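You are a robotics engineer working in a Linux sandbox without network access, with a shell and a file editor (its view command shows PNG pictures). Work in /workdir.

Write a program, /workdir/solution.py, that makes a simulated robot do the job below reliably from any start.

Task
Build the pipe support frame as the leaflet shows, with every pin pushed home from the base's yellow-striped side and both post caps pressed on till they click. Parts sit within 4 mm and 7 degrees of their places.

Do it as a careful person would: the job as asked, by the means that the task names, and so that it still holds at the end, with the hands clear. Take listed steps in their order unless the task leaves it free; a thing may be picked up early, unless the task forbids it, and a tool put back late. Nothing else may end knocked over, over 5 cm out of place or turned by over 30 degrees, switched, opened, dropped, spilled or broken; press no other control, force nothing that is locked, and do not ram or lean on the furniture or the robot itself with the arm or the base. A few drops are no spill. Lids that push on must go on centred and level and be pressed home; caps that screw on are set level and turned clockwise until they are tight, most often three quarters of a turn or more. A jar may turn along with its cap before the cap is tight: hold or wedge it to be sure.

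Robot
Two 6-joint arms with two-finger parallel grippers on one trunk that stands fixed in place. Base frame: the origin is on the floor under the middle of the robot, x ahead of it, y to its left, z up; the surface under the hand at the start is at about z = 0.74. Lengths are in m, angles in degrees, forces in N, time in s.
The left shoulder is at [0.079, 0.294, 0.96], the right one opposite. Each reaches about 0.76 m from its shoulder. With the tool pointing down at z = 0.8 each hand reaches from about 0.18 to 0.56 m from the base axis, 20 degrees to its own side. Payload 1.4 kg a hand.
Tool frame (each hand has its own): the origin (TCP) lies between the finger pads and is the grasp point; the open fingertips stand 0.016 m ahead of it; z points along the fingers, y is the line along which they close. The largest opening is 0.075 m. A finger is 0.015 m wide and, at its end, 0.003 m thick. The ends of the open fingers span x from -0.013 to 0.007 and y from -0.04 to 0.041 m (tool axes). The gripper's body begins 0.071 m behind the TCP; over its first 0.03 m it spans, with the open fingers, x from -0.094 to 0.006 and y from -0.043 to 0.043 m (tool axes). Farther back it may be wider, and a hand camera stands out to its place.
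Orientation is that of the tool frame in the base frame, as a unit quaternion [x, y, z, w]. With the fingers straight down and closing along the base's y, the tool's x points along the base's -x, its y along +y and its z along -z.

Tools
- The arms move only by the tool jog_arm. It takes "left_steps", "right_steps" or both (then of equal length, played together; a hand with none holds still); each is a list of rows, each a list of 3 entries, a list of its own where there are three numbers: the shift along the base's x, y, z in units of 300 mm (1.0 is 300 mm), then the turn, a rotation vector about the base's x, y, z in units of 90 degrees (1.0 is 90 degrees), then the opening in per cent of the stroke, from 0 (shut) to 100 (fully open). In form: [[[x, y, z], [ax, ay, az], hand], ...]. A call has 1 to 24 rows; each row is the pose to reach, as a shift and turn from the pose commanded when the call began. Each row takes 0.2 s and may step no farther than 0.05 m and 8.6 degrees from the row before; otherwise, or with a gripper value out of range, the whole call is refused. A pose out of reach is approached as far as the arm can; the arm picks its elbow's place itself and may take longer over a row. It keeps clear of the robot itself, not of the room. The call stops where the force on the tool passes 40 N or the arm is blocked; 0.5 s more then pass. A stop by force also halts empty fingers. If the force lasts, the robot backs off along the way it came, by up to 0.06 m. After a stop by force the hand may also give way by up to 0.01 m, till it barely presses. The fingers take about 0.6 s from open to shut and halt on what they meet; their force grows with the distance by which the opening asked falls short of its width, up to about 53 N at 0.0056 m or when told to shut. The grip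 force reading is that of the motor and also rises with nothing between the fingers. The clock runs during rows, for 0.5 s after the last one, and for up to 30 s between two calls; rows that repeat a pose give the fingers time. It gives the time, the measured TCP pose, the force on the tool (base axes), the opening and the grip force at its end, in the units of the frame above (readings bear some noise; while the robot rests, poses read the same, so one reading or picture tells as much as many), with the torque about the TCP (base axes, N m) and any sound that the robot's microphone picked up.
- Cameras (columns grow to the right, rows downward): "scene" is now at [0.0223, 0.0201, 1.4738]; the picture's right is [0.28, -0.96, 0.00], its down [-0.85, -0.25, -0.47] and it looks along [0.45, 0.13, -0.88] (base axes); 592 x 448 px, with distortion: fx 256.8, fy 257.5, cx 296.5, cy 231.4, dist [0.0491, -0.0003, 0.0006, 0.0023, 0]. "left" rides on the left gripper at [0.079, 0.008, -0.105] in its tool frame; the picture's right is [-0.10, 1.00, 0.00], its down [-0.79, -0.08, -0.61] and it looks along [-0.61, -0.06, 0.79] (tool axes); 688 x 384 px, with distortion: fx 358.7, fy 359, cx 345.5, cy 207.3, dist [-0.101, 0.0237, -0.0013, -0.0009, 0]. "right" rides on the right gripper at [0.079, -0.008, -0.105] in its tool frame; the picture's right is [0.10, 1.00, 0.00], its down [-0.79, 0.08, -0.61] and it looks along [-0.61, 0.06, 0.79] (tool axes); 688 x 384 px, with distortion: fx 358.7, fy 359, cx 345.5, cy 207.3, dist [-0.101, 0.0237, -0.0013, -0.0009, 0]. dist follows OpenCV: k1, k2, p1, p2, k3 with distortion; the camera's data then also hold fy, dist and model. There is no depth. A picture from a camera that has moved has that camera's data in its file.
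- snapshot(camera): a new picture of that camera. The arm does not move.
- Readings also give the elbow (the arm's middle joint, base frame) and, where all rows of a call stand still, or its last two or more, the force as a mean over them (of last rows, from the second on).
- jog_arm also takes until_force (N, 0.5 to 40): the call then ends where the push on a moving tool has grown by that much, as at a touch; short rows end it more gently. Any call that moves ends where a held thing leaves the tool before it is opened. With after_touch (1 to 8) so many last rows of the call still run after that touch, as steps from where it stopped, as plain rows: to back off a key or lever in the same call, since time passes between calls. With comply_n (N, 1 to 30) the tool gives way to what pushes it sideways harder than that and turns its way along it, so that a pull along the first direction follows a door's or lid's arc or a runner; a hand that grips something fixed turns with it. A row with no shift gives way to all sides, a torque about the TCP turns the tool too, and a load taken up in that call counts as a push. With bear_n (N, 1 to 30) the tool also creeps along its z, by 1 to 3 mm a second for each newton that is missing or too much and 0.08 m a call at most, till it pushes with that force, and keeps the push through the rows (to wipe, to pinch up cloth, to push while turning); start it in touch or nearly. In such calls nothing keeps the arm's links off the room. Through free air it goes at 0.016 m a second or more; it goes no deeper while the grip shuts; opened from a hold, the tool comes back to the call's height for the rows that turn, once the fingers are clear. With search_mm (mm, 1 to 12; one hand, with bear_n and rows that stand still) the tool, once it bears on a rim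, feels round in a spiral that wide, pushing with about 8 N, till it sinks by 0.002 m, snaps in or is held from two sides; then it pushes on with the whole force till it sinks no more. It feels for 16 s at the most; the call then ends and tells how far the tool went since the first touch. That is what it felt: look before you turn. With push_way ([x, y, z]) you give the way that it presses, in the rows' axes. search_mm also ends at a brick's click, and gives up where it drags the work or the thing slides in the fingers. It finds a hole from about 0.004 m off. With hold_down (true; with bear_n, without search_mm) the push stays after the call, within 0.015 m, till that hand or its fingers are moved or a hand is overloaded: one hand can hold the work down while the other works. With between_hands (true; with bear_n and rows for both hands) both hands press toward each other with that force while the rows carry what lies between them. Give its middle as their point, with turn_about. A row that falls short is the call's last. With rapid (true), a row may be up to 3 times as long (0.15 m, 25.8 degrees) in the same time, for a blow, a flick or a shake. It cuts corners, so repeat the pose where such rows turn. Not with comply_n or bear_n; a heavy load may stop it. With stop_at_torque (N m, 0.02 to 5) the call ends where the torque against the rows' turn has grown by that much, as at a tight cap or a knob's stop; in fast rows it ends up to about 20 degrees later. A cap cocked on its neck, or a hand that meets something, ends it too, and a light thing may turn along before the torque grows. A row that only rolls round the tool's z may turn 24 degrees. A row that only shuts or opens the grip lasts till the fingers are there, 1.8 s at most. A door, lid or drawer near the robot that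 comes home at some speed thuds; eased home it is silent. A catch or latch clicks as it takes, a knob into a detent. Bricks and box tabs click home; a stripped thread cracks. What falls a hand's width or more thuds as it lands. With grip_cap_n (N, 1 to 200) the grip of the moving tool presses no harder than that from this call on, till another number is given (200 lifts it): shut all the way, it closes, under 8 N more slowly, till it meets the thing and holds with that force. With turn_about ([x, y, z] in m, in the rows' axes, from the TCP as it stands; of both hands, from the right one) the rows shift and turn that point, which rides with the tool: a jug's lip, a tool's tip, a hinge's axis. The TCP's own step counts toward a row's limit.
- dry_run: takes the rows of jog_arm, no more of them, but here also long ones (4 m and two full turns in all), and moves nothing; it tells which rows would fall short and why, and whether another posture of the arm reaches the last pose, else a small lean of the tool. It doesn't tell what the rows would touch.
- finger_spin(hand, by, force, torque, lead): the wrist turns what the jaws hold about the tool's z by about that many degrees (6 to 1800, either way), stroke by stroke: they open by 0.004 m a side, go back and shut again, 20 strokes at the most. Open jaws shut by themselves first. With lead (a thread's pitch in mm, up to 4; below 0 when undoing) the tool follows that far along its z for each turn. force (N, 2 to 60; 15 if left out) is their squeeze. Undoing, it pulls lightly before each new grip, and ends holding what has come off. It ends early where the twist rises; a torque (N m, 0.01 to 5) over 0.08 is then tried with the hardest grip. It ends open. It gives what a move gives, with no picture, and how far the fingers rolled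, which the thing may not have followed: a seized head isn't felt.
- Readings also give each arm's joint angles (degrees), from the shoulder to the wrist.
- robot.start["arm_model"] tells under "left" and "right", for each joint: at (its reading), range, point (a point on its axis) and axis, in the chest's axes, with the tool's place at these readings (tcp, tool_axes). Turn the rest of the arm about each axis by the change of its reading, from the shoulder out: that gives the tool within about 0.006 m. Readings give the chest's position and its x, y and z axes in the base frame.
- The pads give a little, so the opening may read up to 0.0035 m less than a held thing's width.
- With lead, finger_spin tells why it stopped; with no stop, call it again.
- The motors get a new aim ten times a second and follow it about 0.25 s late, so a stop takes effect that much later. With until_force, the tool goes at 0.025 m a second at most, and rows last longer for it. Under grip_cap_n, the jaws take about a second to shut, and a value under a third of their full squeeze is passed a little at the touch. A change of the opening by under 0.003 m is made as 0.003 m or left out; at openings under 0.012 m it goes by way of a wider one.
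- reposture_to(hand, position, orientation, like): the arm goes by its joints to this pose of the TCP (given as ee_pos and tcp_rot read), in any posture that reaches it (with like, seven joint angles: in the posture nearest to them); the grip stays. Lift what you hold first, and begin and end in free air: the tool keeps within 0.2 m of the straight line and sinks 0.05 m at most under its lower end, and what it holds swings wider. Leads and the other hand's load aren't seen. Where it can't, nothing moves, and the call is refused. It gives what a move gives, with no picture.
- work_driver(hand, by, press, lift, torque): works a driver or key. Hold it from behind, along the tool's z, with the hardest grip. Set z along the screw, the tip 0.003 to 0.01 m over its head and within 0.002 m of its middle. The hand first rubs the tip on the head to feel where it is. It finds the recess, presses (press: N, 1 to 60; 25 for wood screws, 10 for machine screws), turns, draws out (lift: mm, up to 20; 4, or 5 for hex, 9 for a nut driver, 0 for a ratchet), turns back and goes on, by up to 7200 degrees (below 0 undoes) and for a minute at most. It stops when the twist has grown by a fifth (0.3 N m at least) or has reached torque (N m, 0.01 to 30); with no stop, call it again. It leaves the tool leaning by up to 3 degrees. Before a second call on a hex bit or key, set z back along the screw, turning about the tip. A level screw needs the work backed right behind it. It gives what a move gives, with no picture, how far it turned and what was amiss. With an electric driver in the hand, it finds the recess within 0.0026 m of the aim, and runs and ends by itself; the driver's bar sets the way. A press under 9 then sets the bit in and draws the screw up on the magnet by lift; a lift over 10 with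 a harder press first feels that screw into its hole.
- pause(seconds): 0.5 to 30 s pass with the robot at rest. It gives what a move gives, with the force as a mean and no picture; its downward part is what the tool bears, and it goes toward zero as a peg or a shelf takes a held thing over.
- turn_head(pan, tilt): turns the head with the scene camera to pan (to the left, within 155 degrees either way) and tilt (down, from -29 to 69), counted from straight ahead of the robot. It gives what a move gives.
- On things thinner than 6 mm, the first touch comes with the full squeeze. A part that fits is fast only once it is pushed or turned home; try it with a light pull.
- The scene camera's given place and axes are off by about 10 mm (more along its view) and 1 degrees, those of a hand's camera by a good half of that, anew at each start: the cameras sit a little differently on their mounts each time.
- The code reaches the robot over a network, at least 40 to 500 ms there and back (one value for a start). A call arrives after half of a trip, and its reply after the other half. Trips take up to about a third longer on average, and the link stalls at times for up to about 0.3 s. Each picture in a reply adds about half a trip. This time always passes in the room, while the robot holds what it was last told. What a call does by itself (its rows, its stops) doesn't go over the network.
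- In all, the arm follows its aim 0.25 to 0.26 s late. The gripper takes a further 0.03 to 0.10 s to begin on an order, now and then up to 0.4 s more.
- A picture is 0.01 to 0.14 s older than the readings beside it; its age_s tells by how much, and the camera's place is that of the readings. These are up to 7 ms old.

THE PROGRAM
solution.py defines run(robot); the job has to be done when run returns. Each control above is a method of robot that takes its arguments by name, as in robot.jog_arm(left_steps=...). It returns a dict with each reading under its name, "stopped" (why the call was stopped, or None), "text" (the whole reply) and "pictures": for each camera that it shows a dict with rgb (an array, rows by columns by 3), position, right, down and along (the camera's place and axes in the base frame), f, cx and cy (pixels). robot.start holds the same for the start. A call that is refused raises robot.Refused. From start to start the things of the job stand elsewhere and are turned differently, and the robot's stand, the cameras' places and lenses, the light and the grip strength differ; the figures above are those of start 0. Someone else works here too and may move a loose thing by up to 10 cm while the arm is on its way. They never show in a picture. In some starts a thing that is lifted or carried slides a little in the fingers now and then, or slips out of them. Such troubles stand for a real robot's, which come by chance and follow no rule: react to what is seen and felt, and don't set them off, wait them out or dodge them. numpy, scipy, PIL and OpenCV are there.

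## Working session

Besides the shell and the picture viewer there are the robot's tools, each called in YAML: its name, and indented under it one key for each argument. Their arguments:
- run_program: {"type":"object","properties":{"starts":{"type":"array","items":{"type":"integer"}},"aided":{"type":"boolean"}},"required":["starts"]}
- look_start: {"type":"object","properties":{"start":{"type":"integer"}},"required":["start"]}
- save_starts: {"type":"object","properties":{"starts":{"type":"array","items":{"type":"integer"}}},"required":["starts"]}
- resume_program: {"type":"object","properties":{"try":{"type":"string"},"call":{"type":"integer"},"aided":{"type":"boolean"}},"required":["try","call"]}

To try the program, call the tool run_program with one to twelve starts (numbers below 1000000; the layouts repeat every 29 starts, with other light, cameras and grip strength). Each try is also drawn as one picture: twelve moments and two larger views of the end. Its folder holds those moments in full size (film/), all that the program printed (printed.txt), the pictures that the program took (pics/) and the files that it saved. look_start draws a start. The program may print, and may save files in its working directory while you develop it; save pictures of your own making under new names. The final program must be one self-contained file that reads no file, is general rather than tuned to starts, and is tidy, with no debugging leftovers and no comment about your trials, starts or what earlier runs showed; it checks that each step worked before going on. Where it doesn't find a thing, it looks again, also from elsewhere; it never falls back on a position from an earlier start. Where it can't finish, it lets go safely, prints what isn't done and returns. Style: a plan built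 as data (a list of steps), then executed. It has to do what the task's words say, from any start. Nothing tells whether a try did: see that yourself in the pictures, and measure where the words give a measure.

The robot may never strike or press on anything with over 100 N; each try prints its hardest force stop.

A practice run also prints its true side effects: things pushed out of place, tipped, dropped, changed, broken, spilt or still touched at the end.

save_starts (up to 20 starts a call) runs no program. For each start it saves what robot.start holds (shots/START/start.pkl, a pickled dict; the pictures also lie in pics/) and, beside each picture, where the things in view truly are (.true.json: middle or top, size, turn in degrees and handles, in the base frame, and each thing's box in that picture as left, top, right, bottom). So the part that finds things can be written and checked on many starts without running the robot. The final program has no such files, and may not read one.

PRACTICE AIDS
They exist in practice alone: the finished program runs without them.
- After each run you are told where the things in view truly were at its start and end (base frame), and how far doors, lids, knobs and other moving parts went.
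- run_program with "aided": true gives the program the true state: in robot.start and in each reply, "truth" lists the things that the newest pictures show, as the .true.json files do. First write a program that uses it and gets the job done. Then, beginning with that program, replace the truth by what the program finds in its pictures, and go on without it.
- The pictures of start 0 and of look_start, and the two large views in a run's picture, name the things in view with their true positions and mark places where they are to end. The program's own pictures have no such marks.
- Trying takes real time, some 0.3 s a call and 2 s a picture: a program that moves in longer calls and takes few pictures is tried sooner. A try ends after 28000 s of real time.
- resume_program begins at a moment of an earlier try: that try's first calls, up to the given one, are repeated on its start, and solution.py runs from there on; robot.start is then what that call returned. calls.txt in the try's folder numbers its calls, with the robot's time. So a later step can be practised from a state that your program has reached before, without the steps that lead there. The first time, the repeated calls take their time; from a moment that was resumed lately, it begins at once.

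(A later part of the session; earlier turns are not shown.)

```bash
cd /workdir; cat src/10_geom.py src/20_shape.py src/25_parts.py
```

```text
import itertools
from dataclasses import dataclass, field
from functools import lru_cache, partial

import cv2
import numpy as np
from scipy.linalg import block_diag
from scipy.sparse.csgraph import dijkstra
from scipy.spatial import ConvexHull
from scipy.spatial.transform import Rotation

MM = 0.001
DEG = np.pi / 180
EX, EY, EZ = np.eye(3)


# ---------------------------------------------------------------- rigid motions

def pose(at=(0, 0, 0), turn=(0, 0, 0)):
    """4x4 pose from a position and a rotation vector (radians) or rotation matrix."""
    out = np.eye(4)
    turn = np.asarray(turn, float)
    out[:3, :3] = turn if turn.ndim == 2 else cv2.Rodrigues(turn)[0]
    out[:3, 3] = at
    return out


def shift(x=0.0, y=0.0, z=0.0):
    return pose((x, y, z))


def spin(axis, degrees):
    return pose(turn=axis * degrees * DEG)


def shifts(vectors):
    """One pose for each of the vectors."""
    out = np.tile(np.eye(4), (*np.shape(vectors)[:-1], 1, 1))
    out[..., :3, 3] = vectors
    return out


def inverse(p):
    out = p.copy()
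    out[..., :3, :3] = np.swapaxes(p[..., :3, :3], -1, -2)
    out[..., :3, 3:] = -out[..., :3, :3] @ p[..., :3, 3:]
    return out


def apply(p, points):
    return np.asarray(points, float) @ p[:3, :3].T + p[:3, 3]


def rotvec(matrix):
    return Rotation.from_matrix(matrix[:3, :3]).as_rotvec()


def nudge(p, step):
    """Pose p moved by a small step (shift, rotation vector) in its own axes."""
    return p @ pose(step[:3], step[3:])


def step_between(a, b):
    """The step for which nudge(a, step) is b."""
    d = inverse(a) @ b
    return np.r_[d[:3, 3], rotvec(d)]


def gap(a, b):
    """Distance (m) and angle (degrees) between two poses."""
    d = step_between(a, b)
    return np.linalg.norm(d[:3]), np.linalg.norm(d[3:]) / DEG


def line_between(a, b, mm, degrees):
    """Poses from a (left out) straight to b, no farther apart than mm and degrees."""
    distance, angle = gap(a, b)
    count = int(max(1, np.ceil(distance / MM / mm), np.ceil(angle / degrees)))
    step = step_between(a, b)
    return np.array([nudge(a, step * (i + 1) / count) for i in range(count)])


def adjoint(p):
    """Turns a small step in p's own axes into the same step in its parent's axes."""
    out = np.zeros((6, 6))
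    out[:3, :3] = out[3:, 3:] = p[:3, :3]
    out[:3, 3:] = np.cross(p[:3, 3], p[:3, :3].T).T
    return out


def spread(mm, degrees):
    """Covariance of a pose from its standard deviations along and about its axes."""
    return np.diag(np.r_[np.broadcast_to(mm, 3) * MM, np.broadcast_to(degrees, 3) * DEG] ** 2)


def unit(v):
    v = np.asarray(v, float)
    return v / np.maximum(np.linalg.norm(v, axis=-1, keepdims=True), 1e-12)


def heading(p):
    """Direction of a pose's x axis about the vertical, in degrees."""
    return np.arctan2(p[1, 0], p[0, 0]) / DEG


def wrap(degrees, period=360.0):
    return (degrees + period / 2) % period - period / 2


# ---------------------------------------------------------------- shapes

ANY, DARKER, REDDER, BLUER, YELLOWER = range(5)
CUES = np.array([[0, 0, 0], [-.58, -.58, -.58], [1.2, -1.2, 0], [-1.0, 0, 1.0], [.6, .6, -1.2]])


class Solid:
    """A convex body that hides what lies behind it."""

    def __init__(self, corners):
        self.corners = np.asarray(corners, float)
        self.planes = np.unique(ConvexHull(self.corners).equations.round(7), axis=0)

    def hides(self, eye, points, margin):
        """Which of the sight lines from eye to the points pass through the body grown by margin."""
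        normals, offsets = self.planes[:, :3], self.planes[:, 3] - margin
        start = normals @ eye + offsets
        slope = (points - eye) @ normals.T
        slope[np.abs(slope) < 1e-12] = 1e-12
        t = -start / slope
        enter = np.where(slope < 0, t, 0).max(axis=1)
        leave = np.where(slope > 0, t, 1).min(axis=1)
        return enter < np.minimum(leave, 1)


def box(x, y, z):
    """Solid between the given pairs of limits, in mm."""
    return Solid(np.array(list(itertools.product(x, y, z))) * MM)


def beads(a, b, pitch):
    """Points from a to b, both included, no farther apart than pitch."""
    return np.linspace(a, b, 1 + int(np.ceil(np.linalg.norm(np.subtract(b, a)) / pitch)))


def box_edges(limits, pitch):
    corners = np.array(list(itertools.product(*limits)), float)
    pairs = [(a, b) for a, b in itertools.combinations(corners, 2) if np.count_nonzero(a - b) == 1]
    return np.unique(np.vstack([beads(a, b, pitch) for a, b in pairs]), axis=0)


class Shape:
    """A thing's bulk (boxes to keep clear of), its solids, and points along its edges. The builders take mm.

    Every edge point has a tangent, the normals of the two faces that meet there, a rounding
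    radius, a colour cue that holds towards the inside, and a name for the edge it lies on.
    """

    SHARP, DECAL, BARREL = range(3)

    def __init__(self, pitch, *bulk):
        self.pitch = pitch
        self.bulk = np.array(bulk, float).reshape(-1, 3, 2) * MM
        self.skin = np.vstack([np.zeros((0, 3))] + [box_edges(limits, 14 * MM) for limits in self.bulk])
        self.solids = []
        self.rows = np.zeros((0, 16))
        self.edge_count = 0

    def _add(self, points, tangents, first, second, radius, cue, kind):
        n = len(points)
        columns = [np.asarray(points) * MM] + [np.broadcast_to(v, (n, 3)) for v in (tangents, first, second)]
        extra = np.broadcast_to([radius * MM, cue, kind, self.edge_count], (n, 4))
        self.rows = np.vstack([self.rows, np.hstack(columns + [extra])])
        self.edge_count += 1

    def line(self, a, b, first, second, radius=0.0, cue=ANY, kind=SHARP):
        a, b = np.array(a, float), np.array(b, float)
        n = max(2, int(round(np.linalg.norm(b - a) / self.pitch)))
        t = (np.arange(n) + 1.0) / (n + 1)
        self._add(a + t[:, None] * (b - a), unit(b - a), unit(first), unit(second), radius, cue, kind)

    def circle(self, centre, axis, radius, cue=ANY, kind=DECAL, slopes=(0, 90)):
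        """A painted circle or a hole's rim (DECAL), or the edge between two cones (SHARP) of these slopes."""
        u = unit(np.cross(axis, EZ if abs(axis[2]) < 0.9 else EX))
        n = max(12, int(2 * np.pi * radius / self.pitch * 1.5))
        angles = (np.arange(n)[:, None] + 0.5) * 2 * np.pi / n
        out = np.cos(angles) * u + np.sin(angles) * np.cross(axis, u)
        faces = [np.cos(slope * DEG) * axis + np.sin(slope * DEG) * out for slope in slopes]
        self._add(np.array(centre) + radius * out, np.cross(axis, out), *faces, 0, cue, kind)

    def barrel(self, a, b, radius, cue=ANY):
        """Both outlines of a cylinder."""
        for side in (-1, 1):
            self.line(a, b, side * EX, side * EX, radius, cue, self.BARREL)

    def frame(self, centre, half, z, up, outward=1, radius=0.0, cue=ANY, kind=SHARP):
        """A level rectangle where upright walls meet a face that looks up (1) or down (-1)."""
        centre, half = np.array([*centre, z], float), np.array([*np.broadcast_to(half, 2), 0])
        for way, along in ((EX, EY), (-EX, EY), (EY, EX), (-EY, EX)):
            middle = centre + way * half
            faces = (up * EZ, outward * way) if kind == self.SHARP else (outward * way, up * EZ)
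            self.line(middle - along * half, middle + along * half, *faces, radius, cue, kind)

    def uprights(self, centre, half, low, high, radius=0.0, cue=ANY):
        for sx, sy in itertools.product((-1, 1), repeat=2):
            x, y = np.array(centre) + np.array([sx, sy]) * half
            self.line((x, y, low), (x, y, high), sx * EX, sy * EY, radius, cue)

    def tube(self, centre, outer, inner, low, high):
        x, y = centre
        for s in (-1, 1):
            self.solids += [box((x + s * inner, x + s * outer), (y - outer, y + outer), (low, high)),
                            box((x - outer, x + outer), (y + s * inner, y + s * outer), (low, high))]

    def seen_from(self, eye):
        """The edge points that show from eye: places, tangents, outward ways, cues, trusts, edge names."""
        at, tangent, first, second = (self.rows[:, i:i + 3].copy() for i in (0, 3, 6, 9))
        radius, cue, kind, edge = self.rows[:, 12:].T
        sight = unit(eye - at)
        facing_first, facing_second = (sight * first).sum(1), (sight * second).sum(1)
        sharp, decal, barrel = (kind == k for k in (self.SHARP, self.DECAL, self.BARREL))
        outline = sharp & (facing_first * facing_second < 0)
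        crease = sharp & (np.minimum(facing_first, facing_second) > 0.12)
        across = unit(np.cross(tangent, sight))
        side = np.where(barrel, first[:, 0], (across * np.where(decal[:, None], second, first + second)).sum(1))
        out = across * np.sign(side)[:, None]
        axis = at - np.where(sharp, radius, 0)[:, None] * (first + second)
        at = axis + radius[:, None] * np.where(crease[:, None], unit(first + second), out)
        keep = (outline | crease | barrel | (decal & (facing_first > 0.3))) & (np.abs((tangent * sight).sum(1)) < 0.985)
        for solid in self.solids:
            keep[keep] = ~solid.hides(eye, at[keep], -0.35 * MM - 0.3 * radius[keep].max(initial=0) * ~barrel.any())
        trust = np.where(crease, np.where(radius > 0, 0.25, 0.7), 1.0)
        cue = np.where(crease, ANY, cue).astype(int)
        return at[keep], tangent[keep], out[keep], cue[keep], trust[keep], edge[keep].astype(int)


# ---------------------------------------------------------------- the parts (mm)

POST_X = 100
PLATE = 12
SOCKET_HALF, SOCKET_TOP = 19.5, 57
POST_HALF, POST_LENGTH = 15, 190
POST_HOLES = (30, 65, 100, 135, 170)
RINGED_HOLES = (65, 135)
HOLE = 4.5
PIN_HEAD, PIN_SHOULDER, PIN_TIP = -18, -8, 42
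BAR_HEIGHT = 30
CRADLE_LEGS = 12
CAP_PLUG, CAP_HEIGHT = 9, 23
LEAFLET_LENGTH, LEAFLET_LEAN = 282, 20


def square(x, half, low, high):
    return (x - half, x + half), (-half, half), (low, high)


def base_shape():
    """Origin under the plate's middle, x along it, the striped side towards -y."""
    s = Shape(4, ((-140, 140), (-55, 55), (0, PLATE)),
              *[square(x, SOCKET_HALF, PLATE, SOCKET_TOP) for x in (-POST_X, POST_X)])
    s.solids.append(box((-140, 140), (-55, 55), (2, PLATE)))
    s.frame((0, 0), (140, 55), PLATE, 1, radius=0.5)
    s.line((-140, 55, 2), (140, 55, 2), -EZ, EY, 0.5, BLUER)
    for way in (-1, 1):
        s.line((-131, -55.5, 7 + 3.5 * way), (131, -55.5, 7 + 3.5 * way), -EY, way * EZ, 0, YELLOWER, s.DECAL)
        s.line((131 * way, -55.5, 3.5), (131 * way, -55.5, 10.5), -EY, way * EX, 0, YELLOWER, s.DECAL)
    for x in (-POST_X, POST_X):
        s.line((1.4 * x, -55, 2), (1.4 * x, 55, 2), -EZ, np.sign(x) * EX, 0.5, BLUER)
        s.tube((x, 0), SOCKET_HALF, 16, PLATE, 54)
        s.tube((x, 0), SOCKET_HALF, SOCKET_HALF - 1, 54, SOCKET_TOP)
        s.frame((x, 0), SOCKET_HALF, SOCKET_TOP, 1)
        s.frame((x, 0), SOCKET_HALF, PLATE, 1)
        s.frame((x, 0), 16, 54.3, 1, -1)
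        s.uprights((x, 0), SOCKET_HALF, PLATE, SOCKET_TOP)
        for side in (-1, 1):
            s.circle((x, side * SOCKET_HALF, PLATE + POST_HOLES[0]), side * EY, HOLE)
    return s


def post_shape():
    """Origin under the foot."""
    s = Shape(3.5, square(0, POST_HALF, 0, POST_LENGTH))
    s.tube((0, 0), POST_HALF, 12.5, 3, POST_LENGTH)
    s.uprights((0, 0), POST_HALF, 6, POST_LENGTH, radius=1.5)
    s.frame((0, 0), POST_HALF, POST_LENGTH, 1)
    s.frame((0, 0), 12.5, POST_LENGTH, 1, -1)
    s.frame((0, 0), POST_HALF, 6, 1, cue=DARKER, kind=s.DECAL)
    for way, z in itertools.product((EX, -EX, EY, -EY), POST_HOLES):
        s.circle(way * POST_HALF + z * EZ, way, HOLE)
        if z in RINGED_HOLES:
            s.circle(way * POST_HALF + z * EZ, way, 8.35, REDDER)
    return s


def bar_shape():
    """Origin under the middle, x along the bar."""
    s = Shape(3.5, ((-80, 80), (-15, 15), (0, BAR_HEIGHT)), *[square(x, 20, 0, BAR_HEIGHT) for x in (-POST_X, POST_X)])
    s.solids.append(box((-80, 80), (-15, 15), (0, BAR_HEIGHT)))
    for x in (-POST_X, POST_X):
        s.tube((x, 0), 20, 16.2, 0, BAR_HEIGHT)
        s.frame((x, 0), 20, BAR_HEIGHT, 1)
        s.frame((x, 0), 16.2, BAR_HEIGHT, 1, -1)
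        s.frame((x, 0), 20, 0, -1)
        s.uprights((x, 0), 20, 0, BAR_HEIGHT)
    for side in (-1, 1):
        s.line((-80, side * 15, BAR_HEIGHT), (80, side * 15, BAR_HEIGHT), EZ, side * EY, 3)
        s.line((-80, side * 15, 0), (80, side * 15, 0), -EZ, side * EY, 3)
    for x in (-50, 0, 50):
        s.circle((x, 0, BAR_HEIGHT), EZ, HOLE, DARKER)
        for side in (-1, 1):
            s.circle((x, side * 15, BAR_HEIGHT / 2), side * EY, HOLE)
    return s


def pin_shape():
    """Origin in the middle of its length, x towards the tip."""
    s = Shape(1.5, ((-PIN_TIP, PIN_HEAD), (-8, 8), (-8, 8)), ((PIN_HEAD, PIN_TIP), (-4, 4), (-4, 4)))
    turns = np.arange(12) * np.pi / 6
    for low, high, r in ((-40, -20, 8.8), (-20, PIN_SHOULDER, 4.8), (PIN_SHOULDER, 36, 3.3)):
        s.solids.append(Solid([np.array([x, r * np.cos(t), r * np.sin(t)]) * MM for x in (low, high) for t in turns]))
    s.barrel((-40, 0, 0), (-20, 0, 0), 9, REDDER)
    s.barrel((PIN_HEAD, 0, 0), (PIN_SHOULDER, 0, 0), 4.8)
    s.barrel((PIN_SHOULDER, 0, 0), (36, 0, 0), 3.5)
    s.barrel((38, 0, 0), (40, 0, 0), 2.7)
    s.circle((-PIN_TIP, 0, 0), -EX, 7.4, REDDER, s.SHARP, (0, 50))
    s.circle((-40, 0, 0), -EX, 9, REDDER, s.SHARP, (50, 90))
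    s.circle((-20, 0, 0), EX, 9, ANY, s.SHARP, (50, 90))
    s.circle((PIN_HEAD, 0, 0), EX, 7.4, REDDER, s.SHARP, (0, 50))
    s.circle((PIN_TIP, 0, 0), EX, 1.8, ANY, s.SHARP, (0, 74))
    return s


def cradle_shape():
    """Origin under the middle, x along the bar that it straddles."""
    s = Shape(2, ((-22, 22), (-19.5, 19.5), (0, 30)))
    for a in (-1, 1):
        profile = ((0, CRADLE_LEGS), (22, CRADLE_LEGS), (22, 30), (16, 30), (0, 18.5))
        s.solids += [Solid([np.array([a * x, y, z]) * MM for y in (-19.5, 19.5) for x, z in profile]),
                     box((-22, 22), (a * 16.4, a * 19.5), (0, CRADLE_LEGS))]
        slope = unit([-a * 11.5, 0, 16])
        s.line((a * 22, -19.5, 30), (a * 22, 19.5, 30), EZ, a * EX, 0, BLUER)
        s.line((a * 16, -19.5, 30), (a * 16, 19.5, 30), EZ, slope, 0, BLUER)
        s.line((a * 22, -16, CRADLE_LEGS), (a * 22, 16, CRADLE_LEGS), -EZ, a * EX, 0, BLUER)
        s.line((-22, a * 19.5, 0), (22, a * 19.5, 0), -EZ, a * EY, 0, BLUER)
        for b in (-1, 1):
            s.line((0, b * 19.5, 18.5), (a * 16, b * 19.5, 30), slope, b * EY, 0, BLUER)
            s.line((a * 16, b * 19.5, 30), (a * 22, b * 19.5, 30), EZ, b * EY, 0, BLUER)
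    s.uprights((0, 0), np.array([22, 19.5]), 0, 30, 0, BLUER)
    return s


def cap_shape():
    """Origin under the plug."""
    s = Shape(2, square(0, 18, CAP_PLUG, CAP_HEIGHT), square(0, 12.5, 0, CAP_PLUG))
    s.solids += [box(*square(0, 17.6, CAP_PLUG + 0.4, CAP_HEIGHT - 0.4)), box(*square(0, 12, 0.5, CAP_PLUG))]
    s.frame((0, 0), 18, CAP_HEIGHT, 1, radius=1.5)
    s.frame((0, 0), 18, CAP_PLUG, -1, radius=1.5, cue=DARKER)
    s.uprights((0, 0), 18, CAP_PLUG, CAP_HEIGHT, 1.5, DARKER)
    s.frame((0, 0), 12.5, 0, -1, radius=2, cue=DARKER)
    s.uprights((0, 0), 12.5, 1, CAP_PLUG, 0, DARKER)
    return s


def rack_shape():
    """Origin on the table under the middle pin, x towards the pins' tips."""
    blocks = ((-47.5, 47.5), (-83, 83), (0, 5)), ((-36, -22), (-70, 70), (5, 14)), ((10, 22), (-70, 70), (5, 24))
    s = Shape(4, *blocks)
    s.solids += [box(*limits) for limits in blocks[:2]]
    s.frame((0, 0), (47.5, 83), 5, 1)
    for x, y in itertools.product((-41.5, 41.5), (-76, 76)):
        s.circle((x, y, 5.5), EZ, 4, BLUER)
    return s


def holder_shape():
    """Origin under the middle."""
    s = Shape(3, square(0, 34, 0, 5), square(0, 21, 5, 36))
    s.solids.append(box(*square(0, 34, 0, 5)))
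    s.tube((0, 0), 21, 18, 5, 36)
    s.frame((0, 0), 34, 5, 1)
    s.frame((0, 0), 21, 36, 1)
    s.frame((0, 0), 18, 36, 1, -1)
    for x, y in itertools.product((-28, 28), repeat=2):
        s.circle((x, y, 5.5), EZ, 4, BLUER)
    return s


def leaflet_shape():
    """Origin in the middle of the sheet's lower edge, z up the sheet, its back towards x."""
    sheet = (0, 4), (-210, 210), (0, LEAFLET_LENGTH)
    s = Shape(6, sheet)
    s.solids.append(box(*sheet))
    corners = [(0, -210, 0), (0, -210, LEAFLET_LENGTH), (0, 210, LEAFLET_LENGTH), (0, 210, 0)]
    for a, b, out in zip(corners, corners[1:] + corners[:1], (-EY, EZ, EY, -EZ)):
        s.line(a, b, -EX, out, kind=s.DECAL)
    return s


SHAPES = {"base": base_shape(), "post": post_shape(), "bar": bar_shape(), "pin": pin_shape(),
          "cradle": cradle_shape(), "cap": cap_shape(), "rack": rack_shape(), "holder": holder_shape(),
          "leaflet": leaflet_shape()}
```

```bash
cd /workdir; cat src/27_robot.py src/30_fit.py src/40_belief.py
```

```text
# ---------------------------------------------------------------- the robot's build (mm)

TABLE = 0.74
STROKE = 75
DOWN = spin(EY, 180)
REST = np.array([0, 0, 90, 0, 90, 0])
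JOINT_LOW = np.array([-120, -60, 22, -88, 15, -118])
JOINT_HIGH = np.array([120, 118, 175, 88, 165, 118])
LEVERS = np.array([0.45, 0.45, 0.38, 0.28, 0.2, 0.14]) * DEG
STIFFNESS = np.array([4.7, 6, 6, 0.3, 0.3, 0.3])
FREE_LAG = np.array([0.5, 0.8, 1, 2.2, 2.2, 1.2])
MOUNTS = {"left": pose(np.array([79.25, 7.56, -105.39]) * MM, np.array([-28.46, -31.33, 91.77]) * DEG),
          "right": pose(np.array([79.25, -7.71, -103.74]) * MM, np.array([-30.57, -27.7, 81.12]) * DEG)}
FINGER_PROFILE = ((7, 16), (-3, 16), (-55, -30), (-94, -38), (-94, -56), (7, -56))
GRIPPER_BODY = (-94, 7), (-44, 44), (-88, -55)
# Limbs as (joint that carries it, end, end, radius), with the arm at rest and its shoulder on y = 0.
LIMBS = ((1, (80, 0, 1000), (80, 0, 1224), 50), (2, (80, 0, 1224), (140, 0, 1284), 50),
         (2, (140, 0, 1284), (325, 0, 1284), 42), (3, (325, 0, 1290), (399, 0, 1345), 38),
         (4, (395, 0, 1284), (420, 0, 1284), 36), (5, (420, 0, 1284), (462, 0, 1284), 30),
         (5, (452, 0, 1250), (452, 0, 1175), 11), (5, (460, -6, 1161), (460, 6, 1161), 16))
# The robot's stand, its camera pole, the table top and the room's bounds, in m.
ROOM = np.array([((-0.3, 0.162), (-0.44, 0.44), (0.78, 0.86)), ((-0.07, 0.01), (-0.04, 0.04), (0.86, 1.6)),
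                 ((-0.07, 0.08), (-0.09, 0.09), (1.38, 1.6)), ((-1, 2), (-2, 2), (0, TABLE)),
                 ((0.9, 2), (-2, 2), (0, 2)), ((-1, 2), (0.9, 2), (0, 2)), ((-1, 2), (-2, -0.85), (0, 2))])
TRUNK = np.array([((-0.3, 0.18), (-0.46, 0.46), (0.7, 0.972))])
STAND = box(*ROOM[0] / MM)


def tool_turn(yaw, pitch):
    """The tool pointing down, then pitched forward and turned about the vertical."""
    return spin(EZ, yaw) @ spin(EY, -pitch) @ DOWN


def rest_frames(side):
    """The six joints' frames (z along the axis) and the tool's, with the arm at rest; side is 1 for the left."""
    points = (60, 0, 960), (80, 0, 960), (80, 0, 1224), (325, 0, 1284), (399, 0, 1284), (399, 0, 1284), (565.3, 0, 1240)
    turns = (spin(EX, 90 + 90 * side), *[spin(EX, -90)] * 3, spin(EX, 90 - 90 * side), spin(EY, -90 * side), spin(EY, 90))
    return np.array([shift(y=0.3 * side) @ shift(*np.array(p) * MM) @ t for p, t in zip(points, turns)])


def chain(links, joints):
    """The frames of the six joints and of the tool, for each row of joint angles."""
    angles = (np.atleast_2d(joints) - REST) * DEG
    turns = np.tile(np.eye(4), (len(angles), 6, 1, 1))
    turns[..., 0, 0] = turns[..., 1, 1] = np.cos(angles)
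    turns[..., 1, 0], turns[..., 0, 1] = np.sin(angles), -np.sin(angles)
    frames = [np.eye(4)]
    for j in range(6):
        frames.append(frames[-1] @ links[j] @ turns[:, j])
    return np.stack(frames[1:] + [frames[-1] @ links[6]], axis=1)


def joints_for(side, tools):
    """Joint angles of the flawless arm for each tool pose; out of reach, the arm is stretched."""
    x, z = tools[:, :3, 0], tools[:, :3, 2]
    wrist = tools[:, :3, 3] - 0.1663 * z - 0.044 * x - [0.06, 0.3 * side, 0.96]
    out = unit(wrist * [1, 1, 0])
    pitch = np.arctan2(-z[:, 2], (z * out).sum(1))
    sideways = np.arcsin(np.clip((z * np.cross(EZ, out)).sum(1), -1, 1))
    r, v = (wrist * out).sum(1) - 0.02 - 0.074 * np.cos(pitch), wrist[:, 2] + 0.074 * np.sin(pitch)
    upper, fore = 0.264, np.hypot(0.245, 0.06)
    bend = np.arccos(np.clip((r * r + v * v - upper ** 2 - fore ** 2) / (2 * upper * fore), -1, 1))
    shoulder = np.arctan2(r, v) - np.arctan2(fore * np.sin(bend), upper + fore * np.cos(bend))
    elbow = bend + np.arctan2(0.06, 0.245)
    level = -np.sin(pitch)[:, None] * out - np.cos(pitch)[:, None] * EZ
    roll = np.arctan2((x * np.cross(z, level)).sum(1), (x * level).sum(1))
    return np.column_stack([-side * np.arctan2(out[:, 1], out[:, 0]), shoulder, elbow,
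                            pitch - shoulder - elbow + np.pi / 2, np.pi / 2 + side * sideways, -side * roll]) / DEG


def joint_slack(joints):
    return np.minimum(joints - JOINT_LOW, JOINT_HIGH - joints).min(axis=-1)


def finger_thickness(z):
    return np.interp(z, (-56, -46, -14, 16), (27, 22, 8, 3))


def hand_skin(opening):
    """Points all over the fingers and the gripper's body, in tool axes."""
    rim = np.vstack([beads(a, b, 8 if max(a[1], b[1]) > 0 else 14)[1:]
                     for a, b in zip(FINGER_PROFILE, FINGER_PROFILE[1:] + FINGER_PROFILE[:1])])
    x, z = np.vstack([rim, [(-5, 0), (-10, -15), (-25, -18), (-10, -35), (-30, -35)]]).T
    fingers = [np.column_stack([x, side * (opening / 2 + depth * finger_thickness(z)), z])
               for side in (-1, 1) for depth in (0, 1)]
    return np.vstack(fingers + [box_edges(GRIPPER_BODY, 18), [(x, 0, -55) for x in range(-80, 0, 16)]]) * MM


@lru_cache(maxsize=None)
def hand_shape(opening):
    """The fingers as their own camera sees them, in tool axes."""
    s = Shape(2.5, ((-24, 7), (-opening / 2 - 8, opening / 2 + 8), (-3, 16)),
              ((-60, 7), (-opening / 2 - 16, opening / 2 + 16), (-30, -3)),
              ((-94, 7), (-opening / 2 - 27, opening / 2 + 27), (-56, -30)), GRIPPER_BODY)
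    for side in (-1, 1):
        tip_out, tip_in, back, slope, knee, root = (
            np.array([x, side * (y + opening / 2), z]) for x, y, z in
            ((6.04, 2.9, 14.15), (6.04, 0.12, 14.15), (-5.8, -0.36, 12.63), (-40.19, 1.43, -25), (6.79, 7.37, -14),
             (6.62, 21.04, -46)))
        for a, b, out in ((tip_out, knee, side * EY), (knee, root, side * EY), (back, slope, -side * EY),
                          (tip_in, back, -side * EY), (tip_in, tip_out, (0.8, 0, 0.6))):
            s.line(a, b, (0.6, 0, -0.8), out, cue=DARKER, kind=s.DECAL)
    return s


@lru_cache(maxsize=None)
def hand_solids(opening):
    tip = ((7, 16), (-4, 16), (7, -14), (-37, -14))
    wedge = ((7, -14), (-37, -14), (-56, -30), (7, -56), (-56, -56))
    heel = ((-50, -29), (-94, -37), (-94, -56), (-50, -56))
    return [Solid([np.array([x, side * (opening / 2 + y), z]) * MM for x, z in piece for y in (0, finger_thickness(z))])
            for side in (-1, 1) for piece in (tip, wedge, heel)] + [box(*GRIPPER_BODY)]

# ---------------------------------------------------------------- fitting shapes to pictures

class Picture:
    """A camera's picture, with the lens model and the solids that stand in the way."""

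    def __init__(self, data, arm=None):
        self.arm = arm
        self.rgb = np.ascontiguousarray(data["rgb"])
        self.smooth = cv2.GaussianBlur(self.rgb.astype(np.float32), (0, 0), 0.6)
        self.size = np.array(self.rgb.shape[1::-1])
        self.focal = np.array([data["f"], data.get("fy", data["f"])])
        self.centre = np.array([data["cx"], data["cy"]]) - 0.5
        self.dist = np.array(data.get("dist", np.zeros(5)), float)
        axes = np.column_stack([data["right"], data["down"], data["along"]])
        self.given = pose(data["position"], Rotation.from_matrix(axes).as_matrix())
        self.blockers = []

    def project(self, points):
        depth = np.maximum(points[..., 2], 1e-3)
        x, y = points[..., 0] / depth, points[..., 1] / depth
        k1, k2, p1, p2, k3 = self.dist
        r2 = np.minimum(x * x + y * y, 4.0)
        radial = 1 + r2 * (k1 + r2 * (k2 + r2 * k3))
        return np.stack([x * radial + 2 * p1 * x * y + p2 * (r2 + 2 * x * x),
                         y * radial + 2 * p2 * x * y + p1 * (r2 + 2 * y * y)], axis=-1) * self.focal + self.centre

    def rays(self, pixels):
        matrix = np.array([[self.focal[0], 0, self.centre[0]], [0, self.focal[1], self.centre[1]], [0, 0, 1]])
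        flat = cv2.undistortPoints(np.asarray(pixels, float).reshape(-1, 1, 2), matrix, self.dist)[:, 0]
        return np.column_stack([flat, np.ones(len(flat))])

    def shows(self, points, border=4):
        """Which points (camera axes) lie in the picture with nothing known in front of them."""
        pixels = self.project(points)
        keep = (points[:, 2] > 0.02) & (pixels > border).all(1) & (pixels < self.size - 1 - border).all(1)
        for place, solids, margin in self.blockers:
            back = inverse(place)
            local = apply(back, points)
            for solid in solids:
                keep[keep] = ~solid.hides(back[:3, 3], local[keep], margin)
        return keep

    def sample(self, pixels, image=None):
        image = self.smooth if image is None else image
        pixels = pixels.astype(np.float32)
        return cv2.remap(image, pixels[..., 0], pixels[..., 1], cv2.INTER_LINEAR, borderMode=cv2.BORDER_REPLICATE)


class Outline:
    """The edges of a shape as they would show in a picture with the shape at `place` (camera axes)."""

    def __init__(self, picture, shape, place):
        at, tangent, out, cue, trust, edge = shape.seen_from(inverse(place)[:3, 3])
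        keep = picture.shows(apply(place, at))
        self.share = keep.mean() if len(keep) else 0.0
        self.picture, self.place = picture, place
        self.at, self.cue, self.trust, self.edge = at[keep], cue[keep], trust[keep], edge[keep]
        self.pixels = self.pixels_at(place)
        along = unit(picture.project(apply(place, self.at + 1e-4 * tangent[keep])) - self.pixels)
        self.normal = along[:, ::-1] * [1, -1]
        outward = picture.project(apply(place, self.at + 1e-4 * out[keep])) - self.pixels
        self.normal *= np.where((outward * self.normal).sum(1) < 0, -1, 1)[:, None]
        self.flaw = 0.25 ** 2 + (0.15 * MM * picture.focal[0] / apply(place, self.at)[:, 2]) ** 2
        self.weight = self.trust / (0.5 ** 2 + self.flaw * np.bincount(self.edge)[self.edge] / 2)

    def pixels_at(self, place):
        return self.picture.project(apply(place, self.at))

    def offsets(self, place):
        """How far each point moves along its normal, in pixels, if the shape stands at place."""
        return ((self.pixels_at(place) - self.pixels) * self.normal).sum(1)

    def jacobian(self):
        return np.column_stack([self.offsets(nudge(self.place, 1e-5 * e)) for e in np.eye(6)]) / 1e-5

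    def profiles(self, reach):
        """Edge strength (about 1 for a plain edge) along each point's normal, every half pixel."""
        steps = np.arange(-reach - 0.5, reach + 1, 0.5)
        line = self.pixels[:, None] + steps[None, :, None] * self.normal[:, None]
        along = self.normal[:, None, ::-1] * [1, -1]
        before, middle, after = (self.picture.sample(line + k * along) for k in (-1.5, 0, 1.5))
        colour = (before + middle + after) / 3
        inward = colour[:, :-2] - colour[:, 2:]
        cued = np.maximum((inward * CUES[self.cue][:, None]).sum(2), 0)
        slope = np.where(self.cue[:, None] == ANY, np.linalg.norm(inward, axis=2), cued)
        askew = np.linalg.norm(after - before, axis=2)[:, 1:-1] / 3
        straight = slope ** 2 / (slope ** 2 + 2 * askew ** 2 + 1e-6)
        scale = 3.0 + 0.05 * colour[:, 1:-1].mean(2)
        return steps[1:-1], slope, slope * straight / scale

    def candidates(self, reach, count=4):
        """The strongest edges across each point: their offsets in pixels and their merits in 0..1."""
        steps, slope, strength = self.profiles(reach)
        low, mid, high = slope[:, :-2], slope[:, 1:-1], slope[:, 2:]
        peaks = np.where((mid >= low) & (mid > high), strength[:, 1:-1], 0)
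        where = steps[1:-1] + 0.25 * (high - low) / np.maximum(2 * mid - low - high, 1e-6)
        best = np.argsort(-peaks, axis=1)[:, :count]
        peaks = np.take_along_axis(peaks, best, 1)
        merit = peaks ** 2 / (peaks ** 2 + 0.6 ** 2) * (peaks / (peaks[:, :1] + 1e-6)) ** 0.25
        return np.where(peaks > 0, np.take_along_axis(where, best, 1), 1e3), merit


@dataclass
class Fit:
    """A fitted pose, what the picture says about it (info, pull), and the share of its edges that show."""
    place: np.ndarray
    info: np.ndarray = field(default_factory=lambda: np.zeros((6, 6)))
    pull: np.ndarray = field(default_factory=lambda: np.zeros(6))
    support: float = 0.0
    points: int = 0
    surprise: float = 0.0

    @property
    def worth(self):
        return self.support - 0.004 * self.surprise


def settle(picture, shape, start, prior, cov, reaches=(6, 3, 2.5)):
    """Draws a shape's edges onto the picture's, from `start`, against a prior belief (prior, cov).

    Blur and glare make outlines swell or shrink, so a seventh unknown stands for that.
    """
    place = start
    for reach in reaches:
        outline = Outline(picture, shape, place)
        if len(outline.at) < 8:
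            return Fit(start)
        found, merit = outline.candidates(reach)
        jacobian = np.column_stack([outline.jacobian(), outline.trust == 1])
        stiffness = np.linalg.inv(block_diag(cov, outline.flaw.mean()))
        back, step = np.r_[step_between(place, prior), 0], np.zeros(7)
        leeway = np.minimum((jacobian[:, :6] @ cov * jacobian[:, :6]).sum(1, keepdims=True), reach ** 2 / 4 - 1)
        for part in (1, 0.5, 0.25, 0.1, 0, 0):
            match = merit * np.exp(-0.5 * (found - (jacobian @ step)[:, None]) ** 2 / (0.8 ** 2 + part * leeway))
            share = match / (match.sum(1, keepdims=True) + 0.15)
            info = (jacobian.T * (outline.weight * share.sum(1))) @ jacobian
            pull = jacobian.T @ (outline.weight * (share * np.where(share > 0, found, 0)).sum(1))
            step = np.linalg.solve(info + stiffness, pull + stiffness @ back)
        place = nudge(place, step[:6])
    hits = (merit * np.exp(-0.5 * (found - (jacobian @ step)[:, None]) ** 2)).max(1)
    off = step_between(prior, place)
    swell = info[:6, 6] / (info[6, 6] + stiffness[6, 6])
    info, pull = info[:6, :6] - np.outer(swell, info[6, :6]), pull[:6] - swell * pull[6]
    return Fit(place, info, pull - info @ step[:6], np.average(hits, weights=outline.trust), len(hits),
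               off @ stiffness[:6, :6] @ off)


def fit(picture, shape, prior, cov, tries=3):
    """Finds a shape near where it is believed to be (camera axes), anywhere within that belief."""
    outline = Outline(picture, shape, prior)
    if len(outline.at) < 8:
        return Fit(prior)
    root = np.linalg.cholesky(cov)
    moves = outline.jacobian() @ root
    _, sizes, ways = np.linalg.svd(moves / np.sqrt(len(moves)), full_matrices=False)
    if sizes[0] < 1.2:
        return settle(picture, shape, prior, prior, cov)
    reach = int(np.clip(3.5 * np.linalg.norm(moves, axis=1).max(), 6, 70))
    steps, _, strength = outline.profiles(reach)
    merit = (strength ** 2 / (strength ** 2 + 1.0)).astype(np.float32)
    rng = np.random.default_rng(0)
    draws = np.vstack([np.zeros(6), rng.normal(size=(2500, 6)) * 1.3 * np.minimum(sizes / 2, 1)]) @ ways
    rows = np.arange(len(moves))
    for blur in np.geomspace(max(sizes[0] / 3, 1.0), 1.0, 4):
        soft = cv2.GaussianBlur(cv2.dilate(merit, np.ones((1, 2 * int(blur) + 1))), (0, 1), 2 * blur)
        index = np.clip(np.rint((draws @ moves.T - steps[0]) * 2).astype(int), 0, len(steps) - 1)
        score = soft[rows, index] @ outline.trust / outline.trust.sum() - 0.003 * (draws ** 2).sum(1)
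        kept = []
        for i in np.argsort(-score)[:400]:
            if all(np.linalg.norm(ways @ (draws[i] - other) * sizes) > 1.5 * blur for other in kept):
                kept.append(draws[i])
                if len(kept) == 10:
                    break
        jitter = rng.normal(size=(120, 6)) * np.minimum(0.7 * blur / sizes, 0.6) @ ways
        draws = (np.array(kept)[:, None] + np.vstack([np.zeros(6), jitter])).reshape(-1, 6)
    fits = [settle(picture, shape, nudge(prior, root @ draw), prior, cov) for draw in kept[:tries]]
    return max(fits, key=lambda f: f.worth)


# ---------------------------------------------------------------- what is known, and how well

class Guess:
    """A pose, with how it depends on the unknowns of the belief."""

    def __init__(self, mean, slope):
        self.mean, self.slope = mean, slope

    def __matmul__(self, other):
        if isinstance(other, Guess):
            return Guess(self.mean @ other.mean, adjoint(inverse(other.mean)) @ self.slope + other.slope)
        return Guess(self.mean @ other, adjoint(inverse(other)) @ self.slope)

    def inverse(self):
        return Guess(inverse(self.mean), -adjoint(self.mean) @ self.slope)


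class Belief:
    """A Kalman filter over named poses: the flaws of the arms and cameras, and the parts' places."""

    def __init__(self):
        self.means, self.slots = {}, {}
        self.cov = np.zeros((0, 0))

    def set(self, name, mean, cov):
        if name not in self.slots:
            self.slots[name] = slice(len(self.cov), len(self.cov) + 6)
            self.cov = np.pad(self.cov, (0, 6))
        slot = self.slots[name]
        self.cov[slot, :] = self.cov[:, slot] = 0
        self.cov[slot, slot] = cov
        self.means[name] = mean

    def loosen(self, name, cov):
        self.cov[self.slots[name], self.slots[name]] += cov

    def fade(self, name, keep, cov):
        """Lets a passing error die down to the share `keep`; a new one of covariance cov takes its place."""
        slot = self.slots[name]
        self.cov[slot, :] *= keep
        self.cov[:, slot] *= keep
        self.cov[slot, slot] += (1 - keep ** 2) * cov
        self.means[name] = nudge(np.eye(4), keep * step_between(np.eye(4), self.means[name]))

    def fixed(self, mean):
        return Guess(mean, np.zeros((6, len(self.cov))))

    def __getitem__(self, name):
        guess = self.fixed(self.means[name])
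        guess.slope[:, self.slots[name]] = np.eye(6)
        return guess

    def doubt(self, guess):
        return guess.slope @ self.cov @ guess.slope.T

    def doubt_after(self, guess, slope, noise):
        """The doubt that a measurement of this slope and noise would leave."""
        across = guess.slope @ self.cov @ slope.T
        return self.doubt(guess) - across @ np.linalg.solve(slope @ self.cov @ slope.T + noise, across.T)

    def learn(self, guess, found, floor):
        """Takes in a fit of the pose that `guess` stands for; floor is the least error a fit has."""
        soften = np.linalg.inv(np.eye(6) + found.info @ floor)
        info = soften @ found.info
        pull = soften @ found.pull + info @ step_between(guess.mean, found.place)
        across = self.cov @ guess.slope.T
        gain = across @ np.linalg.inv(np.eye(6) + info @ guess.slope @ across)
        change = gain @ pull
        self.cov -= gain @ info @ across.T
        self.cov = (self.cov + self.cov.T) / 2
        for name, slot in self.slots.items():
            self.means[name] = nudge(self.means[name], change[slot])
```

```bash
cd /workdir; cat src/45_space.py src/50_arm.py
```

```text
# ---------------------------------------------------------------- keeping clear

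FAR = 0.05


class Obstacles:
    """Boxes, given as pairs of a pose and the limits of some boxes in its axes."""

    def __init__(self, bodies):
        self.into = np.concatenate([inverse(place @ shifts(bulk.mean(axis=2))) for place, bulk in bodies])[:, :3]
        self.halves = np.concatenate([np.diff(bulk)[..., 0] / 2 for _, bulk in bodies])

    @staticmethod
    def _depth(local, halves):
        over = np.abs(local) - halves
        return np.sqrt((np.maximum(over, 0) ** 2).sum(axis=-2)) + np.minimum(over.max(axis=-2), 0)

    def room(self, clouds):
        """The least distance (FAR at most) for each posture of some clouds: (frames, points, radius)."""
        least = np.full(len(clouds[0][0]), FAR)
        for frames, points, radius in clouds:
            middle = (points.min(axis=0) + points.max(axis=0)) / 2
            reach = np.linalg.norm(points - middle, axis=1).max() + radius + FAR
            near = self._depth(self.into @ (frames @ np.r_[middle, 1]).T, self.halves[..., None]) < reach
            points = np.vstack([points.T, np.ones(len(points))]).astype(np.float32)
            boxes, postures = np.nonzero(near)
            for first in range(0, len(boxes), 500):
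                b, p = boxes[first:first + 500], postures[first:first + 500]
                local = (self.into[b] @ frames[p]).astype(np.float32) @ points
                depth = self._depth(local, self.halves[b, :, None].astype(np.float32))
                np.minimum.at(least, p, depth.min(axis=1) - radius)
        return least


def joint_line(a, b, pitch):
    """Postures from a to b, both included, between which no part of the arm moves much over pitch."""
    return np.linspace(a, b, 2 + int(np.linalg.norm((b - a) * LEVERS) / pitch))


def way_out(posture, room, rng):
    """A trail of postures that leads from a tight place to where there is more room(postures)."""
    trail, best = [posture], room(posture[None])[0]
    for step in np.geomspace(0.004, 0.02, 12):
        if best > 0.03:
            break
        near = trail[-1] + step * unit(rng.normal(size=(40, 6))) / LEVERS
        rooms = np.where(joint_slack(near) > 1, room(near), -1)
        if rooms.max() > best:
            trail, best = trail + [near[rooms.argmax()]], rooms.max()
    return np.array(trail)


def find_route(start, goal, hints, spare, rng):
    """Corners of a short path in joint angles along which spare(postures) stays positive, or None."""
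    if spare(joint_line(start, goal, 0.01)).min() > 0:
        return [goal]
    nodes = np.vstack([hints, start + rng.random((260, 1)) * (goal - start)
                       + rng.normal(size=(260, 6)) * rng.choice([8, 16, 28], size=(260, 1))])
    nodes = nodes[joint_slack(nodes) > 1]
    nodes = np.vstack([start, goal, nodes[spare(nodes) > 0]])
    lengths = np.linalg.norm((nodes[:, None] - nodes) * LEVERS, axis=2) ** 1.2 + 0.03
    checked = set()
    while len(checked) < 150:
        distance, before = dijkstra(lengths, indices=1, return_predecessors=True)
        if np.isinf(distance[0]):
            return None
        route = [0]
        while route[-1] != 1:
            route.append(before[route[-1]])
        for a, b in zip(route, route[1:]):
            if (a, b) not in checked:
                checked.add((a, b))
                if spare(joint_line(nodes[a], nodes[b], 0.01)).min() <= 0:
                    lengths[a, b] = lengths[b, a] = np.inf
                    break
        else:
            return list(nodes[route[1:]])
    return None


# ---------------------------------------------------------------- an arm

class Setback(Exception):
    """A step didn't go as planned; it may be tried again."""


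WOBBLE = spread(0.6, 0.1)
MARGIN = 0.025
HELD_UP = 8
FORBIDDEN = Obstacles([(np.eye(4), TRUNK)])


class Arm:
    """One arm. Its poses are true ones: the belief holds the flaws by which its readings differ.

    The joints trail their command, so they are commanded past the posture that is wanted, by `trim`.
    """

    def __init__(self, bench, name, side):
        self.bench, self.belief, self.name, self.side = bench, bench.belief, name, side
        rest = rest_frames(side)
        self.links = np.array([rest[0], *(inverse(rest[:-1]) @ rest[1:])])
        self.limbs = [(joint, apply(inverse(rest[joint]) @ shift(y=0.3 * side), beads(a, b, 0.7 * radius) * MM), radius * MM)
                      for joint, a, b, radius in LIMBS]
        self.reading = self.joints = self.command = self.width = self.load = self.retreat = None
        self.trim, self.trail = np.zeros(6), np.zeros((0, 6))
        self.opening = STROKE
        self.parking = shift(0.16, 0.5 * side, 1.0) @ tool_turn(60 * side, 10)
        self.belief.set((self, 0), np.eye(4), spread(14, (1, 1, 0.6)))
        for joint, offset in enumerate((0.7, 0.7, 3.5, 3, 3), start=1):
            self.belief.set((self, joint), np.eye(4), spread(0.6, (0.1, 0.1, offset)))
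        self.belief.set((self, "wobble"), np.eye(4), WOBBLE)
        self.belief.set((self, "camera"), MOUNTS[name], spread((3.5, 3.5, 7), 0.6))

    def take_in(self, reply):
        self.reading = pose(reply[self.name + "_ee_pos"], Rotation.from_quat(reply[self.name + "_tcp_rot"]).as_matrix())
        self.width = reply[self.name + "_width"] / MM
        before, self.joints = self.joints, joints_for(self.side, self.reading[None])[0]
        if before is not None:
            self.belief.fade((self, "wobble"), np.exp(-np.linalg.norm(self.joints - before) / 15), WOBBLE)

    def guess(self):
        """The tool's pose."""
        guess = self.belief.fixed(np.eye(4))
        for joint, angle in enumerate(self.joints - REST):
            guess = guess @ self.links[joint] @ self.belief[self, joint] @ spin(EZ, angle)
        return guess @ self.belief[self, "wobble"] @ self.links[6]

    def camera(self):
        return self.guess() @ self.belief[self, "camera"]

    def frames(self, joints):
        means = self.belief.means
        flawed = [self.links[joint] @ means[self, joint] for joint in range(6)]
        return chain(flawed + [means[self, "wobble"] @ self.links[6]], joints)

    @property
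    def tool(self):
        return self.frames(self.joints)[0, 6]

    def readings(self, joints):
        return chain(self.links, joints)[:, 6]

    def solve(self, tools):
        """The joint readings at which the tool truly takes these poses."""
        shape, tools = tools.shape[:-2], tools.reshape(-1, 4, 4)
        joints = joints_for(self.side, tools)
        for _ in range(5):
            joints = joints_for(self.side, self.readings(joints) @ inverse(self.frames(joints)[:, 6]) @ tools)
        return joints.reshape(*shape, 6)

    def clouds(self, joints, opening=None, laden=True):
        """The arm, its hand and its load at these postures, as Obstacles.room takes them."""
        frames = self.frames(joints)
        clouds = [(frames[:, joint], points, radius) for joint, points, radius in self.limbs]
        clouds.append((frames[:, 6], hand_skin(self.width if opening is None else opening), 0))
        if self.load and laden:
            clouds.append((frames[:, 6] @ self.belief.means[self.load], self.load.shape.skin, 0))
        return clouds

    def room(self, obstacles, joints, opening=None, laden=True):
        """The free room round the arm at these postures. Its controller keeps the camera off the robot, as read."""
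        joint, points, radius = self.limbs[-1]
        as_read = FORBIDDEN.room([(chain(self.links, joints)[:, joint], points, radius)])
        return np.minimum(obstacles.room(self.clouds(joints, opening, laden)), np.where(as_read > 0, 5 * as_read + 3 * MM, as_read))

    def bodies(self, joints=None):
        """The arm and its hand as boxes, as Obstacles takes them."""
        frames = self.frames(self.joints if joints is None else joints)[0]
        bodies = [(frames[6], hand_shape(round(self.width)).bulk)]
        for joint, points, radius in self.limbs:
            along = points[-1] - points[0]
            turn = Rotation.align_vectors([along], [EZ])[0].as_matrix()
            bulk = [(-radius, radius), (-radius, radius), (-radius, np.linalg.norm(along) + radius)]
            bodies.append((frames[joint] @ pose(points[0], turn), np.array([bulk])))
        return bodies

    def swept(self, tools):
        """The boxes that the arm and its hand take up at some tool poses."""
        return [body for joints in self.solve(tools) for body in self.bodies(joints)]

    def rate(self, sweeps, obstacles, opening=None, least=2.5 * MM, ample=10 * MM, laden=False):
        """What each of some runs of tool poses costs in nearness to obstacles and joint limits; inf if it can't be."""
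        joints = joints_for(self.side, sweeps.reshape(-1, 4, 4)).reshape(*sweeps.shape[:2], 6)
        likely = joint_slack(joints).min(axis=1) > -12
        if likely.any():
            joints[likely] = self.solve(sweeps[likely])
        slack = joint_slack(joints).min(axis=1)
        cost, reached = np.full(len(sweeps), np.inf), slack > 3
        if reached.any():
            room = self.room(obstacles, joints[reached].reshape(-1, 6), opening, laden)
            room = room.reshape(reached.sum(), -1).min(axis=1)
            tight = np.clip((ample - room) / (ample - least), 0, None)
            cost[reached] = np.where(room > least, 3 * tight ** 2 + np.clip(1.5 - slack[reached] / 8, 0, None) ** 2, np.inf)
        return cost

    def rows(self, postures):
        """jog_arm's rows that lead through these postures."""
        start, readings = self.readings(self.command)[0], self.readings(postures + self.trim)
        turns = Rotation.from_matrix(readings[:, :3, :3] @ start[:3, :3].T).as_rotvec() / (90 * DEG)
        moves = (readings[:, :3, 3] - start[:3, 3]) / 0.3
        return [[move.tolist(), turn.tolist(), 100 * self.opening / STROKE] for move, turn in zip(moves, turns)]

    @property
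    def wanted(self):
        return self.command - self.trim

    def swing(self, goal, touching=False, rows=1):
        """Straight in joint angles to a posture."""
        for count in itertools.count(rows):
            postures = np.linspace(self.wanted, goal, count + 1)
            path = self.readings(postures)
            if all(distance < 0.03 and angle < 6.5 for distance, angle in map(gap, path, path[1:])):
                return self.bench.jog({self: postures[1:]}, touching)

    def glide(self, goal, pace=10, touching=False):
        """In a straight line to a pose, at pace mm a row."""
        postures = self.solve(line_between(self.frames(self.wanted)[0, 6], goal, pace, 4))
        if joint_slack(postures[-1]) < min(0.5, joint_slack(self.joints)):
            raise Setback(f"the {self.name} hand can't reach")
        return self.bench.jog({self: postures}, touching)

    def torques(self, posture, point, force):
        axes = self.frames(posture)[0, :6]
        return np.cross(axes[:, :3, 2], point - axes[:, :3, 3]) @ force

    def push(self, reply, way):
        """The force (N) with which the hand pushes along `way`, as a reply reads."""
        return -np.dot(reply[self.name + "_wrist_force"], way)

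    def lean(self, tool, point, force):
        """Bears on what the hand touches at point with a force (N), so that the joints' give leaves the tool's pose."""
        posture = self.solve(tool)
        return self.swing(posture + self.torques(posture, point, force) / STIFFNESS, touching=True, rows=3)

    def settle(self, goal, within=0.6):
        """Glides to a pose again and again till the joints' friction lets the tool rest within so many mm."""
        for _ in range(6):
            distance, angle = gap(self.tool, goal)
            if distance < within * MM and angle < 0.7 * within:
                break
            self.glide(goal)

    def short_of(self, goal, way, points):
        """How far the hindmost of some points (tool axes) lies short of its place with the tool at goal."""
        return ((apply(goal, points) - apply(self.tool, points)) @ way).max()

    def run_up(self, goal, way, short):
        """Comes along `way` in small steps till it is short of goal by so much, and tries again till it is dead on line."""
        for _ in range(3):
            for back in (7, 4.5, 2, 0):
                mark = pose(-way * (short + back * MM)) @ goal
                self.glide(mark, 4)
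            if np.linalg.norm(np.cross((mark - self.tool)[:3, 3], way)) < 0.6 * MM:
                break

    def probe(self, goal, way, marks, points):
        """Goes along `way` through marks (m short of goal) till something holds it up; gives how far short it stays."""
        levers = self.torques(self.joints, self.tool[:3, 3], way)
        lag = np.clip(HELD_UP * (levers ** 2 / STIFFNESS).sum() * DEG, 2 * MM, 4 * MM)
        for mark in marks:
            push = self.push(self.glide(pose(-way * mark) @ goal, 4, touching=True), way)
            short = self.short_of(goal, way, points)
            if short - mark > lag or push > 2 * HELD_UP and short - mark > MM:
                self.glide(pose(-way * (short - lag / 3)) @ goal, 4, touching=True)
                break
        return short

    def back_out(self):
        """Goes straight back to where the hand was last free."""
        goal, self.retreat = self.retreat, None
        self.glide(goal, 6, touching=True)

    def travel(self, goal):
        """To a pose, on a way that keeps clear of everything known."""
        ends = np.array([self.joints, self.solve(goal)])
        if joint_slack(ends[1]) < 1:
            raise Setback(f"the {self.name} hand can't reach")
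        obstacles = self.bench.obstacles(self)
        rooms = self.room(obstacles, ends)
        if rooms[1] < -3 * MM:
            raise Setback(f"the {self.name} hand has no room")
        tools = np.array([self.tool, goal])
        raised = [shift(z=up) @ tool @ shift(z=-back) @ spin(EY, -pitch) for tool in tools
                  for up in (0, 0.04, 0.1, 0.16) for back in (0, 0.05, 0.1) for pitch in (0, 25)]
        trails = [way_out(end, partial(self.room, obstacles), self.bench.rng) for end in ends]
        hints = np.vstack([self.solve(np.array(raised)), self.solve(self.parking)[None], *trails, self.trail[-30:]])
        for margin in self.bench.caution * MARGIN * np.array([1, 0.6, 0.35, 0.2]):
            def spare(joints):
                away = np.linalg.norm((joints[:, None] - ends) * LEVERS, axis=2)
                needed = np.minimum(rooms - 0.3 * np.abs(rooms) - 0.5 * MM + 4 * margin * away, margin).min(axis=1)
                return self.room(obstacles, joints) - needed

            route = find_route(*ends, hints, spare, self.bench.rng)
            if route is not None:
                self.trail = np.vstack([self.trail, ends[0], route])
                for corner in route:
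                    self.swing(corner)
                    lag = self.command - self.joints
                    self.trim = np.where(np.abs(lag) > FREE_LAG, 0.3 * self.trim, lag)
                    self.command = self.joints + self.trim
                    if gap(self.tool, self.frames(corner)[0, 6])[0] > 0.015:
                        raise Setback(f"the {self.name} hand stops short")
                return
        raise Setback(f"the {self.name} hand finds no free way")

    @property
    def parked(self):
        return gap(self.tool, self.parking)[0] < 0.03

    def park(self):
        """Takes the hand out of the other's way and out of the scene camera's view of the table."""
        if not self.parked:
            self.travel(self.parking)

    def withdraw(self):
        """Backs the hand straight off whatever lies between or before its fingers."""
        obstacles = self.bench.obstacles(self)
        for length in (0.06, 0.04, 0.02):
            sweeps = ways_out(self.tool[None], length)[0, :, 1:]
            cost = self.rate(sweeps, obstacles, least=-4 * MM, ample=20 * MM, laden=True)
            if np.isfinite(cost.min()):
                self.glide(sweeps[cost.argmin(), -1])
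                return

    def set_grip(self, opening, touching=False):
        self.opening = min(opening, STROKE)
        self.swing(self.wanted, touching, rows=4)


def ways_out(tools, length):
    """For each tool pose, three straight runs away from it: backwards, upwards and between the two."""
    back = -tools[:, None, :3, 2]
    ways = unit(back + np.array([0, 1, 100])[:, None] * EZ)
    return shifts(ways[:, :, None] * np.array([0, 0.25, 0.55, 1])[:, None] * length) @ tools[:, None, None]
```

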